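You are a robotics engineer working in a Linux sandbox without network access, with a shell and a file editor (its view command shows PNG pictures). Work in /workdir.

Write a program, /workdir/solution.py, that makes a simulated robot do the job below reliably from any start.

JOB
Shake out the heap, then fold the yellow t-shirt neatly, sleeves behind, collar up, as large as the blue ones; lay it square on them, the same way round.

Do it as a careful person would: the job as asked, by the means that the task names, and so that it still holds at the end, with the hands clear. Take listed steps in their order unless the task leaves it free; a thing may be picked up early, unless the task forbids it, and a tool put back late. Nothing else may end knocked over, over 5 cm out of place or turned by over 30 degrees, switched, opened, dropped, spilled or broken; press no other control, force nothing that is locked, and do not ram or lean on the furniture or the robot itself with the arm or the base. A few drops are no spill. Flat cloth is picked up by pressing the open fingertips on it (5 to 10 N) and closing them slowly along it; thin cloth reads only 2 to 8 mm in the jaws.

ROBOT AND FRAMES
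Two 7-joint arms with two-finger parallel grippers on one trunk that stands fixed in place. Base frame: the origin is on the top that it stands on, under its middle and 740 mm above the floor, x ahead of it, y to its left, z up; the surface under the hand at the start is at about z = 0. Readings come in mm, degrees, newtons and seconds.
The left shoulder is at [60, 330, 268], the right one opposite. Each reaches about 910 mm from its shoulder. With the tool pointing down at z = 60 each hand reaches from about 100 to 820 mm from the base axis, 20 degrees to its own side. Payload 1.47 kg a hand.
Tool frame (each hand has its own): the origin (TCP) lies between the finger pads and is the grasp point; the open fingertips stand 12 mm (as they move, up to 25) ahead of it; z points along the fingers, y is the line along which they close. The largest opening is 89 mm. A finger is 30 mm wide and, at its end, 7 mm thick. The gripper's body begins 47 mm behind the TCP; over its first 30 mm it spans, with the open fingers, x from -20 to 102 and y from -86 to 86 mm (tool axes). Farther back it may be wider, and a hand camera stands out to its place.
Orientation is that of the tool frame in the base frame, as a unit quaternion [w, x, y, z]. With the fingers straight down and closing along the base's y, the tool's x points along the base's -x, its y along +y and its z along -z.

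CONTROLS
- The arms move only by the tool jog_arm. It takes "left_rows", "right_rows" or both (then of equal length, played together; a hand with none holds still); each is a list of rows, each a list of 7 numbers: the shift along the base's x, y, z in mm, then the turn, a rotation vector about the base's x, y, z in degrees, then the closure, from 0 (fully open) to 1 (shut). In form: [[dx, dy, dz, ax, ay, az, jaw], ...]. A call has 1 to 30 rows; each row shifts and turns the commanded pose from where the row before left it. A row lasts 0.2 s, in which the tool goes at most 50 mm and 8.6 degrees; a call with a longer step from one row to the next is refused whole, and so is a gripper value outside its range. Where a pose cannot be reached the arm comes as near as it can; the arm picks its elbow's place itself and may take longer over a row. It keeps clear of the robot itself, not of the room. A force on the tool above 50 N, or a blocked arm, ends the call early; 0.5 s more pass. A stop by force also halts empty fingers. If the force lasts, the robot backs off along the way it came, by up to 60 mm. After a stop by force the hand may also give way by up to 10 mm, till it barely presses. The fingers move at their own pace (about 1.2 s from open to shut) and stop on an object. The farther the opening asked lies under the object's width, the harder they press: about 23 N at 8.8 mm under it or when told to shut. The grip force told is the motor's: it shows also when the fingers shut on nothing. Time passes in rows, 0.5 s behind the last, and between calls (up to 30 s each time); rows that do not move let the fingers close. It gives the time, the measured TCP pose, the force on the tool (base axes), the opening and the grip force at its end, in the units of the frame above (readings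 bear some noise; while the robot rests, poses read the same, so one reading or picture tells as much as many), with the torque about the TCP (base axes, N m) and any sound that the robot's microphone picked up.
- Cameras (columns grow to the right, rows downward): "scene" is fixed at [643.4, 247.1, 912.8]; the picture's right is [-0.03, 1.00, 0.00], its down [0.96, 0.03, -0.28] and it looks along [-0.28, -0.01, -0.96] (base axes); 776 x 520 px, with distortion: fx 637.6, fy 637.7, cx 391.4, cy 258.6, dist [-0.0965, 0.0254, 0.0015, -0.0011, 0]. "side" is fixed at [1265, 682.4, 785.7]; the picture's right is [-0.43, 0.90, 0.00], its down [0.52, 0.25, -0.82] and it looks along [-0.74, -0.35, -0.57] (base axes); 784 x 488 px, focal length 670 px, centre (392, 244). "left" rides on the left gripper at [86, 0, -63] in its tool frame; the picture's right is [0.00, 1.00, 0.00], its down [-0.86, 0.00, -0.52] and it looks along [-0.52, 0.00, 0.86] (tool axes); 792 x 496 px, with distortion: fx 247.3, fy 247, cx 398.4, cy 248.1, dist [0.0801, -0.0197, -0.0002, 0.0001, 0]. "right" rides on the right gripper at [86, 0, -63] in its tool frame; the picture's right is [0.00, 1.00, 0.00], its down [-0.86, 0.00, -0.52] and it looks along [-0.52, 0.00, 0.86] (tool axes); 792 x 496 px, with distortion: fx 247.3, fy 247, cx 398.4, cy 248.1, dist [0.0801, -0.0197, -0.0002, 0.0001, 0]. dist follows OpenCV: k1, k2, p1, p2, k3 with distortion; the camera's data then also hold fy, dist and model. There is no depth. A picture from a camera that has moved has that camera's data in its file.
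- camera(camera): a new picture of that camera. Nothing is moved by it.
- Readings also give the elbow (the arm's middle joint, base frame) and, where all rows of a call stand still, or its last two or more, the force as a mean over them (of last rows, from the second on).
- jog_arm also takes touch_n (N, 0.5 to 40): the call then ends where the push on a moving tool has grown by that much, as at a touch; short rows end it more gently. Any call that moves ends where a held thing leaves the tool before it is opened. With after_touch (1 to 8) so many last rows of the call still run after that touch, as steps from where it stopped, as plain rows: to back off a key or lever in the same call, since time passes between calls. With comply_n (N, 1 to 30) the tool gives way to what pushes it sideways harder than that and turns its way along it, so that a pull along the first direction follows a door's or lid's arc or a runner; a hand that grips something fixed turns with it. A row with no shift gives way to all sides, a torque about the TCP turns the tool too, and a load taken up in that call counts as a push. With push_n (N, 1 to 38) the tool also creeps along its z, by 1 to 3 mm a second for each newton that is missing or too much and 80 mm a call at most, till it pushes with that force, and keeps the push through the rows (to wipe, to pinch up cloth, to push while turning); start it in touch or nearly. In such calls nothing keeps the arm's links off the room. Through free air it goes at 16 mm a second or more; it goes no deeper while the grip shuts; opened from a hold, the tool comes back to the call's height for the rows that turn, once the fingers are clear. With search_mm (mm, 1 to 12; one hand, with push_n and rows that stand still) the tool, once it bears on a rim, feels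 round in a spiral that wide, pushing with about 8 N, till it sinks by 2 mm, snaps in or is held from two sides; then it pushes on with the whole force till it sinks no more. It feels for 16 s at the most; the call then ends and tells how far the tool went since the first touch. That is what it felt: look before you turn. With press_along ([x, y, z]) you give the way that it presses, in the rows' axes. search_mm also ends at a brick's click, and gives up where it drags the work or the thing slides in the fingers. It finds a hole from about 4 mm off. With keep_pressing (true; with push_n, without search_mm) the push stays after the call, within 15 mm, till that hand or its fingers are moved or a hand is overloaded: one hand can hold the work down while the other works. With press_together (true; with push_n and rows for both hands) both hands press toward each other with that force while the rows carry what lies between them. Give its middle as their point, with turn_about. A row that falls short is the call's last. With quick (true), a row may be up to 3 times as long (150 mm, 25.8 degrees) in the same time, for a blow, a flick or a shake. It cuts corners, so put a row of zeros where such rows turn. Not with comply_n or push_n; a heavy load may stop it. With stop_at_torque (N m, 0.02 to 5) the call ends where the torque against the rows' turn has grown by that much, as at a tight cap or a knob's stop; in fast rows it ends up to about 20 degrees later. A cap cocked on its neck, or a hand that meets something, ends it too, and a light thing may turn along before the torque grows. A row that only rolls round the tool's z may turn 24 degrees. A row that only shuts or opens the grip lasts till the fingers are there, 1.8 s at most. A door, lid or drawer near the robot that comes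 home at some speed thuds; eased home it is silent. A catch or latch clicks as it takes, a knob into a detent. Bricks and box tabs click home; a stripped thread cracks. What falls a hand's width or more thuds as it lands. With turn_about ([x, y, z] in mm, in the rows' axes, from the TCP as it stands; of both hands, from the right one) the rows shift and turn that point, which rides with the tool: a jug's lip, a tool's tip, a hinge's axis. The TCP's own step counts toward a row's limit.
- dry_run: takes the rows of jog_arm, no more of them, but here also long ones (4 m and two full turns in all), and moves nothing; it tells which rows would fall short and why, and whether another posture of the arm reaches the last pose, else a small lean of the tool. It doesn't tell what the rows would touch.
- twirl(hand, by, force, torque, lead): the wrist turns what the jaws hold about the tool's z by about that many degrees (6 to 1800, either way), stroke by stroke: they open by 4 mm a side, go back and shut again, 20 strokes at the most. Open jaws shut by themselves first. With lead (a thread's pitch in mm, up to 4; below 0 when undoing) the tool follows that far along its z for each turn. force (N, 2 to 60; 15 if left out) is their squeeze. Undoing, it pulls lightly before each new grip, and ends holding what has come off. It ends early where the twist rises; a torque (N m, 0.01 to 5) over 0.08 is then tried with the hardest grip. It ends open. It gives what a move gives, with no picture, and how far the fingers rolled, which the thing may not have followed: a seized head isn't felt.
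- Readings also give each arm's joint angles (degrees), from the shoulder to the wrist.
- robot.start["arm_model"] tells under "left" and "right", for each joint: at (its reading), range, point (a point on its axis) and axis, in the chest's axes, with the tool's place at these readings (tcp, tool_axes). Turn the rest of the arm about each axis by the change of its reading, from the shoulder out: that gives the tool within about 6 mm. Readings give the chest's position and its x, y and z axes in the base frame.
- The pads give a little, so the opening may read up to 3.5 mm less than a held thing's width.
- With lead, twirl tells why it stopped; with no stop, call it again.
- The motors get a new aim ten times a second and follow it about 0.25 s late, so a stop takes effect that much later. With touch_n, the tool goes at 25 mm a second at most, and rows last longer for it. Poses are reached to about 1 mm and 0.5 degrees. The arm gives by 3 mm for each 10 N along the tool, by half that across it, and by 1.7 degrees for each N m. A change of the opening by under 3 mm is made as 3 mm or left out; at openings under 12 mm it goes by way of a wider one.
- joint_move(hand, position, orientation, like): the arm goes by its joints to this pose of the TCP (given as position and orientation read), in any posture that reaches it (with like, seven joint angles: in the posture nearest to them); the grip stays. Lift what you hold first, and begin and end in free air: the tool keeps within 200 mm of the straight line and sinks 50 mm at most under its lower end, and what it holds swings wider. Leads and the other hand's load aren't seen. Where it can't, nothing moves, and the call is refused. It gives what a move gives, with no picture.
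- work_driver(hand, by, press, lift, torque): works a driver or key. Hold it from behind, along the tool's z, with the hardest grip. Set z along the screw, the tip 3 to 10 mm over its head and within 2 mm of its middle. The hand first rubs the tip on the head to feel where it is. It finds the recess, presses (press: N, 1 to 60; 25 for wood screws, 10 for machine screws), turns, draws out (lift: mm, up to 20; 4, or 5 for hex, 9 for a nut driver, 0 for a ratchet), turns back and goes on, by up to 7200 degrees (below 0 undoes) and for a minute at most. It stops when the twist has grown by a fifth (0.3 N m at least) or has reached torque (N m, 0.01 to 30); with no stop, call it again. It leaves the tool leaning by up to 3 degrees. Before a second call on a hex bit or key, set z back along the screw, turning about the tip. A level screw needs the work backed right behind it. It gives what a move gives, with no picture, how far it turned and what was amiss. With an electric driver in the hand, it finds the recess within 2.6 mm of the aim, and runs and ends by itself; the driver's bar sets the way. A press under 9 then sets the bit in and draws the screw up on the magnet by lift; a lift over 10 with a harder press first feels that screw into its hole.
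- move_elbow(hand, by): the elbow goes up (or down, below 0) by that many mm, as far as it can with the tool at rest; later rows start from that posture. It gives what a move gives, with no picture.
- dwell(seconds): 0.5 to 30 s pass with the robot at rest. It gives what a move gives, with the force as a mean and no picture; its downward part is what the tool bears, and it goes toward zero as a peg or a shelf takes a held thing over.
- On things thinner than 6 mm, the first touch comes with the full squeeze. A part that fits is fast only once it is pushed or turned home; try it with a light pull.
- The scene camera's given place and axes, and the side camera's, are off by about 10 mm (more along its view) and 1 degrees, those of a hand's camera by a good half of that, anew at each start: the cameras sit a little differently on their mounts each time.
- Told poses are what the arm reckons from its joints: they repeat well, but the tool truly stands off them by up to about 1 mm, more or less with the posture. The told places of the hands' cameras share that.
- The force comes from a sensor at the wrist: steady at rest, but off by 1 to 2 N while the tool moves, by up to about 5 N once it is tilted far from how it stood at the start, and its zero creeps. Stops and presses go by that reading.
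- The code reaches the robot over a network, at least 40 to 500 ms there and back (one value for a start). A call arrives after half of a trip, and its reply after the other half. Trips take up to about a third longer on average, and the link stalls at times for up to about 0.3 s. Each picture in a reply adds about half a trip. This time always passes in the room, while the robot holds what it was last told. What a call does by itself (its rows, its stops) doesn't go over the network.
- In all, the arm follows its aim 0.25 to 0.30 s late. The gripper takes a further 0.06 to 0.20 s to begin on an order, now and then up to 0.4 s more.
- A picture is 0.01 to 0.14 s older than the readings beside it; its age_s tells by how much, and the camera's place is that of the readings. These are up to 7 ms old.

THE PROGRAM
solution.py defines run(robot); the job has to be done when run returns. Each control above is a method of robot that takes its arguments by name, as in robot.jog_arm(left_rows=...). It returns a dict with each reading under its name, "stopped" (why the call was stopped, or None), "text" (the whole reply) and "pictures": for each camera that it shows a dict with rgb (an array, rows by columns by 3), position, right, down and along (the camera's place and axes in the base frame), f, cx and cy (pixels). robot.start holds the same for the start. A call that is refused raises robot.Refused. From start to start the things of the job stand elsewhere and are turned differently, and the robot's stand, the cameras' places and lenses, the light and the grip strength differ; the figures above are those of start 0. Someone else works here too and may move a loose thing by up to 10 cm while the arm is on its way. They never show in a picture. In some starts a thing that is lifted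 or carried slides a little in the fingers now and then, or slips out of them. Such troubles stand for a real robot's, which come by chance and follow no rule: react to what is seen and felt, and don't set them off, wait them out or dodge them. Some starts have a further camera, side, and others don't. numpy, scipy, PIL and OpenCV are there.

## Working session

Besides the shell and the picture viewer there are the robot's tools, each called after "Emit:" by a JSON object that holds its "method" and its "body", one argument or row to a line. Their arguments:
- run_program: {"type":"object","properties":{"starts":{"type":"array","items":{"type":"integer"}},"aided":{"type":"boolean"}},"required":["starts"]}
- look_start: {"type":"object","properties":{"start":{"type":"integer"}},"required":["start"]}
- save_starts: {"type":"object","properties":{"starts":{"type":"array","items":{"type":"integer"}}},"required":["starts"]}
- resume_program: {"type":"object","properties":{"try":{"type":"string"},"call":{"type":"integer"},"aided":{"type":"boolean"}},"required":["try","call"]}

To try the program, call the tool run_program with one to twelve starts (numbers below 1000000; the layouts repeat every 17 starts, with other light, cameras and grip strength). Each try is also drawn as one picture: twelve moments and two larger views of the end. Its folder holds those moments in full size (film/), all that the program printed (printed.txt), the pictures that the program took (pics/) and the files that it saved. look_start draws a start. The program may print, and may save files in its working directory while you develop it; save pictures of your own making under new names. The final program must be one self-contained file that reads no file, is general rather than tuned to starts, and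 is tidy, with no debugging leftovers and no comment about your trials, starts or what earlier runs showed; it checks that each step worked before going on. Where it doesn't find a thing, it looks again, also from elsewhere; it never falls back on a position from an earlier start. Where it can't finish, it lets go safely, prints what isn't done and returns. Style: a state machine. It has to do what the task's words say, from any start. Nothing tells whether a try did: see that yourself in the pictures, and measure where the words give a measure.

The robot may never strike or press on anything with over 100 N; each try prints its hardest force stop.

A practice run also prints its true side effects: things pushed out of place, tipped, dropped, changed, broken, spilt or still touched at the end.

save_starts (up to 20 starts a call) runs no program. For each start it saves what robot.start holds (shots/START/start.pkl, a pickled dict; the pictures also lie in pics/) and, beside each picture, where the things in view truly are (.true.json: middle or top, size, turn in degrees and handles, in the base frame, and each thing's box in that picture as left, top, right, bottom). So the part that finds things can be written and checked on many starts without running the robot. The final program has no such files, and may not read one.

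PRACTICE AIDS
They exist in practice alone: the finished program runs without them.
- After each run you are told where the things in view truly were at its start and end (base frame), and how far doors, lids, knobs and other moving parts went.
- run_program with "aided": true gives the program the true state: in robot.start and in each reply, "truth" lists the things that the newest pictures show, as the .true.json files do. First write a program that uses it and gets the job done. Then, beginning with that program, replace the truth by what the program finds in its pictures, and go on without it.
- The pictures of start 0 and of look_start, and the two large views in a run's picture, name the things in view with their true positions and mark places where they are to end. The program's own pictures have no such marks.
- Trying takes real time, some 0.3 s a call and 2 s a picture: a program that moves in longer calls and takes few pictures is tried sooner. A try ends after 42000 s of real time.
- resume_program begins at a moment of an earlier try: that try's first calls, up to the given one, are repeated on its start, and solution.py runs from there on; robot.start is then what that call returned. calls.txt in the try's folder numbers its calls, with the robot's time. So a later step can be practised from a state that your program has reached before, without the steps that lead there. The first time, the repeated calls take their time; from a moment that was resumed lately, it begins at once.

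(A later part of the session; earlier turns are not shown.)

```bash
cd /workdir; ls src dev; wc -l src/*.py; cat src/a_geom.py; cat src/b_arm.py; pgrep -af pol.py
```

```text
dev:
__pycache__
acts.py
aid.py
b1.py
build.py
charts.py
cloth.py
core.py
draw.py
ed.py
exp005.py
fold1.py
foldtest.py
gaptest.py
gen.py
hooks.py
jit.py
lab.py
lib.py
mock.py
mock0.py
mont.py
ms.py
net.py
ov.py
piles.py
pinches.py
pm.py
pol.py
pr.sh
sheet.py
spots.py
stat1.py
steptest.py
table.py
top.py
why.py
z.py

src:
a_geom.py
b_arm.py
c_body.py
d_sight.py
e_moves.py
f_plans.py
g_eyes.py
h_holds.py
i_job.py
z_weights.py
   166 src/a_geom.py
   398 src/b_arm.py
   150 src/c_body.py
   289 src/d_sight.py
   395 src/e_moves.py
   347 src/f_plans.py
   158 src/g_eyes.py
    73 src/h_holds.py
   261 src/i_job.py
   155 src/z_weights.py
  2392 total
import base64
import contextlib
import itertools
from enum import Enum

import cv2
import numpy as np
from scipy import ndimage as ndi
from scipy.optimize import least_squares
from scipy.spatial.transform import Rotation

HANDS = ("left", "right")
UP = np.array([0.0, 0.0, 1.0])
CORNERS = np.array([(-1, -1), (1, -1), (1, 1), (-1, 1)])


class Trouble(Exception):
    """A step did not work; the state machine looks again and goes on from what it sees."""


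class NoWay(Trouble):
    """The arms cannot do a step where the shirt lies."""


class Unfinished(Exception):
    """The job cannot be finished."""


# ---------------------------------------------------------------- geometry

def other(hand):
    return "left" if hand == "right" else "right"


def norm(v):
    return np.linalg.norm(v, axis=-1)


def unit(v):
    v = np.asarray(v, float)
    return v / np.maximum(norm(v), 1e-9)[..., None]


def heading(degrees):
    """The level unit vector at this angle from the base's x."""
    a = np.radians(degrees)
    return np.stack([np.cos(a), np.sin(a), 0 * a], -1)


def bearing(v):
    return np.degrees(np.arctan2(v[..., 1], v[..., 0]))


def wrap(degrees):
    return (degrees + 180) % 360 - 180


def at_height(p, z):
    return np.array([p[0], p[1], z], float)


def spin(rotvec):
    """Rotation matrices of rotation vectors (radians)."""
    rotvec = np.asarray(rotvec, float)
    return Rotation.from_rotvec(rotvec.reshape(-1, 3)).as_matrix().reshape(rotvec.shape + (3,))


def turn_between(a, b):
    """The rotation vectors that take frames a to frames b."""
    m = b @ np.swapaxes(a, -1, -2)
    return Rotation.from_matrix(m.reshape(-1, 3, 3)).as_rotvec().reshape(m.shape[:-1])


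def tool_down(yaw, lean=0.0, toward=0.0):
    """Fingers down with the tool's x at this yaw, then leant so that they point toward a bearing."""
    x = heading(yaw)
    frame = np.stack([x, np.cross(-UP, x), 0 * x - UP], -1)
    return spin(np.radians(lean)[..., None] * np.cross(-UP, heading(toward))) @ frame


def segment_distance(p, a, b):
    a, b = np.asarray(a, float), np.asarray(b, float)
    t = np.clip((p - a) @ (b - a) / max((b - a) @ (b - a), 1e-9), 0, 1)
    return norm(p - a - t[..., None] * (b - a))


class Frame:
    """Level axes of a shirt: up points to its collar, side to the right of that. May stand for many at once."""

    def __init__(self, origin, angle):
        self.origin, self.angle = np.asarray(origin, float) * [1, 1, 0], angle
        self.up, self.side = heading(angle), heading(angle - 90)

    def __getitem__(self, index):
        return Frame(self.origin[index], self.angle[index])

    def at(self, local):
        """The places of points given as (side, up)."""
        local = np.asarray(local, float)
        origin = self.origin if local.ndim == 1 else self.origin[..., None, :]
        return origin + local @ np.stack([self.side, self.up], -2)

    def local(self, points):
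        offset = points - self.origin
        return np.stack([(offset * self.side).sum(-1), (offset * self.up).sum(-1)], -1)


class Box(Frame):
    """A folded shirt or a pile of them, with its origin in the middle; the size is width and length."""

    def __init__(self, origin, angle, size, height=0.0):
        super().__init__(origin, angle)
        self.size, self.height = np.array(size, float), height

    def __getitem__(self, index):
        return Box(self.origin[index], self.angle[index], self.size, self.height)

    def facing(self, angle):
        """The same rectangle, with that one of its four edges up which is nearest to the angle."""
        quarters = round(wrap(angle - self.angle) / 90)
        return Box(self.origin, self.angle + 90 * quarters, np.roll(self.size, quarters), self.height)

    def toward(self, goal, share):
        """Where it is after a share of the arc to the goal, turning evenly about one point."""
        turn, chord = wrap(goal.angle - self.angle), goal.origin - self.origin
        length = norm(chord) * share * np.sinc(share * turn / 360) / np.sinc(turn / 360)
        shift = length[..., None] * heading(bearing(chord) + (share - 1) * turn / 2)
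        return Box(self.origin + shift, self.angle + share * turn, self.size)

    def outside(self, points):
        beyond = np.abs(self.local(points)) - self.size / 2
        return norm(np.maximum(beyond, 0)) + np.minimum(beyond.max(-1), 0)

    def corners(self, margin=0.0):
        return self.at(CORNERS * (self.size / 2 + margin))


class View:
    """A picture with its camera's data."""

    def __init__(self, picture):
        self.rgb = picture["rgb"]
        self.position = np.array(picture["position"], float)
        self.axes = np.array([picture["right"], picture["down"], picture["along"]], float)
        self.lens = np.array([[picture["f"], 0, picture["cx"]],
                              [0, picture.get("fy", picture["f"]), picture["cy"]], [0, 0, 1.0]])
        self.dist = np.array(picture.get("dist", np.zeros(5)), float)

    def pixels(self, local):
        """Pixels of points given in the camera's axes; far outside the picture where not in view."""
        z = np.maximum(local[..., 2], 1e-3)
        x, y = local[..., 0] / z, local[..., 1] / z
        r2 = np.minimum(x * x + y * y, 100)
        (fx, _, cx), (_, fy, cy) = self.lens[:2]
        k1, k2, p1, p2, k3 = self.dist
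        gain = 1 + r2 * (k1 + r2 * (k2 + r2 * k3))
        u = fx * (x * gain + 2 * p1 * x * y + p2 * (r2 + 2 * x * x)) + cx
        v = fy * (y * gain + p1 * (r2 + 2 * y * y) + 2 * p2 * x * y) + cy
        ahead = (local[..., 2] > 1) & (r2 < 1.1 * (cx * cx + cy * cy) / fx ** 2 + 0.1)
        return np.where(ahead[..., None], np.stack([u, v], -1), -999).astype(np.float32)

    def project(self, points):
        return self.pixels((points - self.position) @ self.axes.T)

    def holds(self, pixels):
        return ((pixels > 2) & (pixels < np.array(self.rgb.shape[1::-1]) - 3)).all(-1)


# ---------------------------------------------------------------- the arms and the room

# Spheres round the right arm standing upright: link, place from the shoulder, radius. The left is its mirror image.
LINK_SPHERES = np.array([
    (0, 0, 0, -225, 54), (0, 0, 0, -150, 46), (0, 0, 0, -70, 46), (0, 0, 15, 0, 50),
    (1, 0, 75, 0, 52), (1, 0, 80, 65, 50), (1, 0, 65, 135, 52), (1, 0, 0, 155, 48),
    (2, 10, 0, 225, 48), (2, 52, 15, 293, 48), (2, 52, -30, 293, 48),
    (3, 52, -80, 293, 48), (3, 15, -80, 345, 48), (3, -25, -60, 390, 48), (3, -25, 0, 400, 47),
    (4, -25, 0, 470, 44), (4, -25, -50, 555, 40), (4, -25, -55, 635, 42),
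    (5, -25, 0, 635, 45), (5, -101, 0, 625, 48), (5, -101, 0, 700, 46)], float)
# A hand's place is that of its shut fingertips, this far ahead of the TCP.
TIP = 25.0
# Spheres round the gripper and its camera, in tool axes from the fingertips.
TOOL_SPHERES = np.array([(0, 0, -155, 52), (0, 0, -110, 48), (0, 52, -73, 30), (0, -52, -73, 30),
                         (86, 0, -88, 24), (-45, 0, -115, 25), (0, 0, -35, 22)], float)
RADII = np.r_[LINK_SPHERES[:, 4], TOOL_SPHERES[:, 3]]
SHOULDER, WRIST, GRIPPER = 8, 17, len(LINK_SPHERES)   # where these parts end or begin among the spheres
FLOOR_GRACE = np.r_[[999] * SHOULDER, [12] * (GRIPPER - SHOULDER), 12, 12, 32, 32, 12, 12, 999]
POLE = [((0, 0, 0), (0, 0, 60), 50), ((45, 0, 100), (-100, 0, 100), 32),
        ((-5, 0, 120), (-160, 0, 780), 24), ((-110, -25, 825), (-110, 25, 825), 75)]
STRAIGHT_ELBOW = 26.0
ROOMY = 40.0        # a gap that leaves room to spare
TUCKED = np.array([0, -42, 0, 156, 0, 66, 0])     # joint angles with the arm drawn in
TABLE_LENGTH, TABLE_DEPTH = 1430.0, 810.0
SHELF_DEPTH, SHELF_HEIGHT, SHELF_MARGIN = 300.0, 678.0, 30.0


class Arm:
    """Kinematics of one arm, for many postures at once (radians)."""

    def __init__(self, model, chest, mirrored):
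        self.at = np.radians(model["at"])
        self.limits = np.radians(model["range"])
        self.points = np.array(model["point"]) + chest
        self.axes = unit(model["axis"])
        self.base = at_height(self.points[0], 0)
        self.tool = Rotation.from_matrix(np.array(model["tool_axes"]).T).as_matrix()
        self.tip = np.array(model["tcp"]) + chest + TIP * self.tool[:, 2]
        self.cross = np.array([np.cross(np.eye(3), a) for a in self.axes])
        self.cross2 = self.cross @ self.cross
        turns, shifts = self.chain(np.zeros((1, 7)))
        link = LINK_SPHERES[:, 0].astype(int)
        upright = self.points[0] + LINK_SPHERES[:, 1:4] * [1, -1 if mirrored else 1, 1]
        self.link = np.r_[link, np.full(len(TOOL_SPHERES), 6)]
        self.centres = np.r_[np.einsum("sab,sa->sb", turns[0, link], upright - shifts[0, link]),
                             self.tip + TOOL_SPHERES[:, :3] @ self.tool.T]

    def chain(self, q):
        d = (q - self.at)[..., None, None]
        turns = np.eye(3) + np.sin(d) * self.cross + (1 - np.cos(d)) * self.cross2
        shifts = self.points[..., None] - turns @ self.points[..., None]
        for j in range(1, 7):
            shifts[:, j] = shifts[:, j - 1] + turns[:, j - 1] @ shifts[:, j]
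            turns[:, j] = turns[:, j - 1] @ turns[:, j]
        return turns, shifts[..., 0]

    def pose(self, q):
        turns, shifts = self.chain(q)
        return turns[:, 6] @ self.tip + shifts[:, 6], turns[:, 6] @ self.tool

    def spheres(self, q):
        turns, shifts = self.chain(q)
        return np.einsum("nsab,sb->nsa", turns[:, self.link], self.centres) + shifts[:, self.link]

    def plainness(self, q):
        """Above 0 where a joint move can be trusted to end in the posture: the wrist is well ahead of the first axis."""
        wrist = self.spheres(q)[:, WRIST + 1] - self.base
        return np.minimum(200 * (q[:, 1] + 1), (wrist * heading(np.degrees(q[:, 0] * self.axes[0, 2]))).sum(1) - 110)

    def plain(self, q):
        return self.plainness(q) > 0

    def follow(self, q, position, frame, steps):
        """Go toward tool poses with the least joint motion, as the arm's controller does. Also gives the miss."""
        for _ in range(steps):
            turns, shifts = self.chain(q)
            tip = turns[:, 6] @ self.tip + shifts[:, 6]
            axes = (turns @ self.axes[..., None])[..., 0]
            levers = tip[:, None] - (turns @ self.points[..., None])[..., 0] - shifts
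            jacobian = np.concatenate([np.cross(axes, levers), 200 * axes], 2)
            m = frame @ np.swapaxes(turns[:, 6] @ self.tool, 1, 2)
            twist = np.stack([m[:, 2, 1] - m[:, 1, 2], m[:, 0, 2] - m[:, 2, 0], m[:, 1, 0] - m[:, 0, 1]], 1) / 2
            angle = np.arctan2(norm(twist), (np.einsum("nii->n", m) - 1) / 2)
            error = np.c_[position - tip, 200 * unit(twist) * angle[:, None]]
            gram = np.swapaxes(jacobian, 1, 2) @ jacobian + 30 * np.eye(6)
            dq = (jacobian @ np.linalg.solve(gram, error[..., None]))[..., 0]
            dq *= np.minimum(1, 0.5 / np.maximum(np.abs(dq).max(1), 1e-9))[:, None]
            q = np.clip(q + dq, self.limits[:, 0], self.limits[:, 1])
        return q, norm(error)

    def postures(self, position, frame, swivel):
        """An elbow-up posture for each tool pose, with the elbow swung out by about so much. Also gives the miss."""
        wrist = position - 272 * frame[:, :, 2] - self.points[0]
        around = np.arctan2(wrist[:, 1], wrist[:, 0])
        reach = np.clip(norm(wrist) - 50, 120, 620)
        hand = self.axes[0, 2]
        q = np.zeros((len(position), 7))
        q[:, 2] = swivel
        q[:, 0] = hand * around - 0.7 * q[:, 2]
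        q[:, 3] = 0.4 + np.arccos((reach ** 2 - 298 ** 2 - 351 ** 2) / (2 * 298 * 351))
        q[:, 1] = np.arctan2(norm(wrist[:, :2]), wrist[:, 2]) - 0.5 * q[:, 3]
        q[:, 5] = np.pi - q[:, 1] - q[:, 3]
        twist = turn_between(self.pose(q)[1], frame)
        q[:, 6] = -hand * twist[:, 2]
        return self.follow(np.clip(q, self.limits[:, 0], self.limits[:, 1]), position, frame, 14)


class Room:
    """The table, with a wall and shelves along one side, a wall at one end and a fan off the other."""

    def __init__(self, angle, end, wall):
        self.axes = np.array([heading(angle), heading(angle + 90), UP])   # to the free end, to the wall, up
        self.end, self.wall = end, wall
        self.pile = None

    def on_table(self, points):
        """How far inside the table's outline the points lie."""
        u, v = points @ self.axes[0] - self.end, points @ self.axes[1] - self.wall
        return np.minimum(np.minimum(-u, u + TABLE_LENGTH), np.minimum(-v, v + TABLE_DEPTH))

    def from_walls(self, points):
        return np.minimum(self.wall - points @ self.axes[1], points @ self.axes[0] - self.end + TABLE_LENGTH)

    def ground(self, points):
        """The height at which cloth would lie at these points: it drapes down from the pile."""
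        if self.pile is None:
            return 0 * points[..., 0]
        return self.pile.height * np.clip(0.85 - self.pile.outside(points) / 50, 0, 1)

    def gaps(self, centres):
        """The gap between each sphere of an arm and the nearest fixed thing."""
        u, v, z = np.moveaxis(centres @ self.axes.T - [self.end, self.wall, 0], -1, 0)
        beside, below = np.maximum(-SHELF_DEPTH - v, 0), np.maximum(SHELF_HEIGHT - z, 0)
        shelf = np.sqrt(beside ** 2 + below ** 2 + np.maximum(u - 10, 0) ** 2)
        along = np.maximum(np.minimum(np.abs(u + 215), np.abs(u + TABLE_LENGTH - 215)) - 25, 0)
        bracket = np.sqrt(along ** 2 + np.maximum(-255 - v, 0) ** 2 + np.maximum(SHELF_HEIGHT - 25 - z, 0) ** 2)
        fan = np.sqrt((u - 470) ** 2 + (v + 420) ** 2 + (z - 250) ** 2) - 260
        gap = np.minimum.reduce([shelf - SHELF_MARGIN, bracket - SHELF_MARGIN / 2, fan, -v, u + TABLE_LENGTH])
        for a, b, radius in POLE:
            gap = np.minimum(gap, segment_distance(centres, a, b) - radius)
        floor = np.hypot(z - self.ground(centres), np.minimum(self.on_table(centres), 0))
        return np.minimum(gap, floor + FLOOR_GRACE) - RADII


def sphere_gaps(a, a_radii, b, b_radii):
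    """For each sphere of a, the gap to the nearest of b."""
    squares = (a * a).sum(-1)[..., None] + (b * b).sum(-1)[..., None, :] - 2 * a @ np.swapaxes(b, -1, -2)
    return (np.sqrt(np.maximum(squares, 0)) - b_radii).min(-1) - a_radii


def sag(frame, opening):
    """How far the lowest corner of the fingertips of a leaning hand lies under their middle."""
< truncated lines 384-388 >
...rom its arm's foot: more where high or far."""
    radius, z = norm(away[..., :2]), away[..., 2]
    return np.maximum(np.clip((z - 200) * 0.22, 0, 75) * np.clip((radius - 220) / 250, 0, 1),
                      np.clip((np.hypot(radius, 0.5 * z) - 660) * 0.27, 0, 70))


class Planner:
    """Finds postures and paths that keep the arms off the room, the pole and each other."""

    def __init__(self, arms, room):
        self.arms, self.room = arms, room
        self.rng = np.random.default_rng(0)
        # What stays of an arm wherever it is moved aside: its column and the room round its shoulder.
        rank = np.arange(len(RADII))
        column = np.where(rank[:, None] < 4, UP * (45 + 70 * rank[:, None]),
                          55 * heading(60.0 * rank) + UP * (270 + 60 * ((rank[:, None] - 4) // 6)))
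        self.columns = {hand: arm.base + column for hand, arm in arms.items()}
        # What hanging cloth has to pass: x, y and radius of the feet, the pole and the bar on it.
        self.posts = np.array([(*arm.base[:2], 52) for arm in arms.values()] + [(0, 0, 46), (-70, 0, 36)])

    def gaps(self, centres, others=None):
        """The gaps from an arm's spheres to the room, to its own shoulder and to the other arm's spheres."""
        own = sphere_gaps(centres[..., WRIST:, :], RADII[WRIST:], centres[..., :SHOULDER + 1, :], RADII[:SHOULDER + 1])
        between = [] if others is None else [sphere_gaps(centres, RADII, others, RADII)]
        return np.concatenate([self.room.gaps(centres)[..., 4:], own + 5, *between], -1)

    def clearance(self, hand, q, others=None):
        return self.gaps(self.arms[hand].spheres(q), others).min(-1)

    def faults(self, hand, q, miss, gaps):
        """What is amiss in each posture: 0 where there is room to spare, over 3 where it will not do."""
        limits = self.arms[hand].limits
        spare = np.degrees(np.minimum(q - limits[:, 0], limits[:, 1] - q))
        spare[..., 3] = np.minimum(spare[..., 3], (np.degrees(q[..., 3]) - STRAIGHT_ELBOW) / 2)
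        return np.maximum(np.concatenate([(ROOMY - gaps) / 9, (10 - spare) / 2.5, miss[..., None] / 3 - 1], -1), 0)

    def strain(self, hand, q, miss, others=None):
        """Under 1 for a posture with room to spare, over 10 for one that will not do."""
        return self.faults(hand, q, miss, self.gaps(self.arms[hand].spheres(q), others)).max(-1) ** 2

    def tucked(self, hand):
        """A posture with the arm drawn in and turned to where it has room."""
        q = np.radians(TUCKED + self.rng.normal(size=(12, 7)) * [50, 5, 5, 4, 5, 10, 30])
        return q[(self.clearance(hand, q, self.columns[other(hand)]) + 99 * self.arms[hand].plain(q)).argmax()]

    def route(self, hand, start, goal, others, floor):
        """Postures that lead from start to goal by straight joint moves, the hand staying above floor.
        Among the postures tried on the way are some with the arm tucked in, to turn past the pole."""
        arm = self.arms[hand]
        ends = np.array([start, goal])
        at_ends = self.clearance(hand, ends, others)
        floor = min(floor, arm.pose(ends)[0][:, 2].min() - 15)

        def roomy(q):
            """Only near a tight start or goal may the arm be as tight as there."""
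            least = (at_ends - 3 + 25 * np.abs(q[:, None] - ends).max(2)).min(1)
            return self.clearance(hand, q, others) > np.minimum(least, 22)

        def free(a, b):
            q = (a[:, None] + np.linspace(0, 1, 22)[:, None] * (b - a)[:, None]).reshape(-1, 7)
            ok = roomy(q) & (arm.pose(q)[0][:, 2] > floor)
            return ok.reshape(len(a), -1).all(1)

        if free(ends[:1], ends[1:])[0]:
            return [goal]
        trees = [[[start]], [[goal]]]
        for attempt in range(14):
            mix = self.rng.uniform(-0.1, 1.1, size=(150, 7))
            via = start + mix * (goal - start) + self.rng.normal(size=(150, 7)) * (0.2 + 0.06 * attempt)
            if attempt:
                via[:60, 1:6] = np.radians(TUCKED[1:6] + self.rng.normal(size=(60, 5)) * [12, 12, 9, 15, 20])
                via[:30, 0] = ends[np.arange(30) % 2, 0] + 0.15 * self.rng.normal(size=30)
            via = np.clip(via, arm.limits[:, 0] + 0.1, arm.limits[:, 1] - 0.1)
            via = via[roomy(via) & arm.plain(via)]
            if not len(via):
                continue
            links = []
            for tree in trees:
                tips = np.array([branch[-1] for branch in tree])
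                nearest = np.abs(via[:, None] - tips).max(2).argmin(1)
                links.append((nearest, free(tips[nearest], via)))
            both = np.flatnonzero(links[0][1] & links[1][1])
            if len(both):
                paths = [trees[0][links[0][0][i]] + [via[i]] + trees[1][links[1][0][i]][::-1] for i in both]
                path = min(paths, key=lambda path: np.abs(np.diff(path, axis=0)).max(1).sum())
                short = [start]
                while len(path) > 1:
                    reached = free(np.tile(path[0], (len(path) - 1, 1)), np.array(path[1:]))
                    path = path[1 + max(np.flatnonzero(reached), default=0):]
                    short.append(path[0])
                return short[1:]
            for tree, (nearest, ok) in zip(trees, links):
                tree += [tree[nearest[i]] + [via[i]] for i in np.flatnonzero(ok)[:25]]
        return None


class Key:
    """A key point of a hand's path. The tool points down at a yaw and leans along a level vector, in degrees.
    The planner may add as much turn about the tool's x (roll), y (pitch) and z (swing) as given, and may shift
    the hands together along x, y and z and turn them about their middle by as much as they may roam."""

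    def __init__(self, position, yaw, roll, pitch, swing, lean=0 * UP, roam=(0, 0, 0, 0)):
        self.position, self.yaw = np.array(position, float), float(yaw)
        self.loose, self.lean, self.roam = (roll, pitch, swing), lean, roam

    def frame(self):
        return tool_down(self.yaw, norm(self.lean), bearing(self.lean))


def between_keys(places, frames, stages):
    """Poses part of the way from key to key: stage 2.5 is midway between keys 2 and 3."""
    key = np.minimum(np.asarray(stages).astype(int), places.shape[-2] - 2)
    share = (stages - key)[..., None]
    turn = turn_between(frames[..., key, :, :], frames[..., key + 1, :, :])
    return ((1 - share) * places[..., key, :] + share * places[..., key + 1, :], spin(share * turn) @ frames[..., key, :, :])


class Course:
    """The way of one hand or both along their keys. What the keys leave open is settled by numbers from -1 to 1:
    for each hand the swivel of its elbow at the start and its turns at each key, then the roaming at each key."""

    def __init__(self, planner, keys):
        self.planner, self.hands = planner, list(keys)
        self.places, self.yaws, self.loose, self.wanted = (
            {hand: np.array([part(key) for key in keys[hand]], float) for hand in keys}
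            for part in (lambda key: key.position, lambda key: key.yaw, lambda key: key.loose, Key.frame))
        self.roam = np.array([key.roam for key in keys[self.hands[0]]], float)
        self.count = count = len(self.roam)
        self.play = np.concatenate([np.r_[1, self.loose[hand].ravel()] for hand in keys] + [self.roam.ravel()])
        index = np.arange(len(self.play))
        self.numbers = {hand: np.r_[index[k * (1 + 3 * count):][:1 + 3 * count], index[-4 * count:]] for k, hand in enumerate(keys)}
        legs = np.max([np.maximum(norm(np.diff(self.places[hand], axis=0)) / 70, np.abs(np.diff(self.yaws[hand])) / 20)
                       for hand in keys], 0)
        self.stages = np.r_[0, np.concatenate([key + np.linspace(0, 1, int(leg) + 2)[1:] for key, leg in enumerate(legs)])]
        self.begun = None       # the arms' postures at the first of the stages, once they are on their way
        self.settled = self.postures = self.strain = self.cost = None

    def key_poses(self, hand, numbers):
        turns = numbers[:, 1:1 + 3 * self.count].reshape(-1, self.count, 3) * self.loose[hand]
        roams = numbers[:, -4 * self.count:].reshape(-1, self.count, 4) * self.roam
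        axes = np.radians(turns[..., None, :]) * tool_down(self.yaws[hand])
        both = spin(np.radians(roams[..., 3:]) * UP)
        frames = both @ spin(axes[..., 2]) @ spin(axes[..., 0] + axes[..., 1]) @ self.wanted[hand]
        middle = np.mean(list(self.places.values()), 0)
        places = middle + roams[..., :3] + (both @ (self.places[hand] - middle)[..., None])[..., 0]
        return places + sag(frames, 0.0)[..., None] * UP, frames

    def poses(self, stage):
        """Each hand's place and frame at a key, or part of the way on to the next."""
        keys = {hand: self.key_poses(hand, self.settled[None, self.numbers[hand]]) for hand in self.hands}
        return {hand: between_keys(places[0], frames[0], np.float64(stage)) for hand, (places, frames) in keys.items()}

    def track(self, hand, numbers):
        """One arm's postures, spheres and faults at all stages, and what else is not to its liking."""
        planner, arm = self.planner, self.planner.arms[hand]
        places, frames = self.key_poses(hand, numbers)
        if self.begun:
            q, miss = np.tile(self.begun[hand], (len(numbers), 1)), np.zeros(len(numbers))
            places[:, int(self.stages[0])], frames[:, int(self.stages[0])] = arm.pose(q)
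        else:
            q, miss = arm.postures(places[:, 0], frames[:, 0], 1.3 * numbers[:, 0])
            miss = np.maximum(miss, 13 - 0.4 * arm.plainness(q))
        places, frames = between_keys(places, frames, self.stages)
        steps = [(q, miss)]
        for stage in range(1, len(self.stages)):
            steps.append(arm.follow(steps[-1][0], places[:, stage], frames[:, stage], 3))
        q, miss = (np.stack(part, 1) for part in zip(*steps))
        centres = arm.spheres(q.reshape(-1, 7)).reshape(*miss.shape, -1, 3)
        gaps = planner.gaps(centres, planner.columns[other(hand)] if len(self.hands) == 1 else None)
        angles = np.degrees(q)
        # The controller is hard to foretell with the elbow shut or swung far out, or with the wrist straight.
        unsure = np.maximum(np.c_[angles[..., 3] - 145, np.abs(angles[..., 2]) - 75, 25 - np.abs(angles[..., 5])], 0) / 20
        dislikes = np.c_[unsure, 0.8 * np.diff(q, axis=1).reshape(len(q), -1), 0.5 * numbers]
        return q, centres, planner.faults(hand, q, miss, gaps).reshape(len(q), -1), dislikes

    def judge(self, settings):
        """For many settings of the numbers: the residuals of each arm and of the pair, the strain and the postures."""
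        faults, dislikes, postures, centres = {}, {}, {}, {}
        for hand in self.hands:
            numbers, back = np.unique(settings[:, self.numbers[hand]], axis=0, return_inverse=True)
            postures[hand], centres[hand], faults[hand], dislikes[hand] = (part[back.ravel()] for part in self.track(hand, numbers))
        if len(self.hands) == 2:
            left, right = centres["left"], centres["right"]
            cloth = left[..., -1:, :2] + np.linspace(0, 1, 6)[:, None] * (right - left)[..., -1:, :2]
            gaps = np.concatenate([sphere_gaps(left, RADII, right, RADII),
                                   sphere_gaps(cloth, -20, self.planner.posts[:, :2], self.planner.posts[:, 2])], -1)
            faults["pair"] = np.maximum(ROOMY - gaps, 0).reshape(len(gaps), -1) / 9
        residuals = {part: np.c_[0.6 * amiss ** 1.5, dislikes.get(part, amiss[:, :0])] for part, amiss in faults.items()}
        return residuals, np.max([amiss.max(1) for amiss in faults.values()], 0) ** 2, postures

    def choose(self, settings):
        """Keep the best of these settings."""
        residuals, strains, postures = self.judge(settings)
        costs = sum((part ** 2).sum(1) for part in residuals.values())
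        best = costs.argmin()
        self.settled, self.strain, self.cost = settings[best], strains[best], costs[best]
        self.postures = {hand: postures[hand][best] for hand in self.hands}

    def draft(self, count=64):
        """Settle the numbers roughly: draw some round an easy lean, and pair the best of each hand."""
        rng, settings = self.planner.rng, np.zeros((count, len(self.play)))
        for hand in self.hands:
            away, loose = self.places[hand] - self.planner.arms[hand].base, np.maximum(self.loose[hand], 1)
            easy = np.einsum("kab,ka->kb", tool_down(self.yaws[hand]), easy_lean(away)[:, None] * heading(bearing(away) - 90))
            drift = (0.85 * rng.normal(size=(count, 1, 3)) + 0.35 * rng.normal(size=(count, self.count, 3))) * np.linspace(0, 1.5, count)[:, None, None]
            turns = np.clip(easy / loose, -1, 1) + 0.5 * drift * np.minimum(loose, 50) / loose
            settings[:, self.numbers[hand][:1 + turns[0].size]] = np.c_[0.45 * rng.normal(size=count), turns.reshape(count, -1)]
        settings = np.clip(settings, -1, 1) * (self.play > 0)
        residuals, pairs = self.judge(settings)[0], np.zeros((7 ** len(self.hands), len(self.play)))
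        for hand, ranks in zip(self.hands, np.indices([7] * len(self.hands))):
            best = np.argsort((residuals[hand] ** 2).sum(1))[ranks.ravel()]
            pairs[:, self.numbers[hand]] = settings[best][:, self.numbers[hand]]
        self.choose(pairs)
        return self

    def polish(self, rounds=14):
        """Improve the numbers by damped least squares."""
        nudges = 0.02 * np.eye(len(self.play))[self.play > 0]
        for done in range(rounds):
            cost, now = self.cost, self.settled
            residuals = np.concatenate(list(self.judge(np.r_[[now], now + nudges])[0].values()), 1)
            slopes = residuals[1:] - residuals[0]
            pull = -slopes @ residuals[0]
            free = np.sign(pull) * now[self.play > 0] < 1
            gram = slopes[free] @ slopes[free].T
            steps = [np.linalg.solve(gram + damping * np.eye(len(gram)), pull[free]) @ nudges[free]
                     for damping in 2e-5 * max(cost, 10) * 4.0 ** np.arange(-1, 6)]
            self.choose(np.clip(now + np.r_[[0 * now], steps], -1, 1))
            if self.cost > cost - max(0.04 * cost, 0.4) or (self.strain > 14 and self.cost * (self.cost / cost) ** (rounds - done) > 600):
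                break
        return self

    def go_on(self, key, postures):
        """Reckon the rest of the way anew from the arms' true postures at a key. Tells whether it can be done."""
        self.begun, self.stages = postures, self.stages[self.stages >= key]
        planned = self.strain
        self.choose(self.settled[None])
        if self.strain > max(planned + 1.5, 5):
            self.polish(5)
        return self.strain < 14
```

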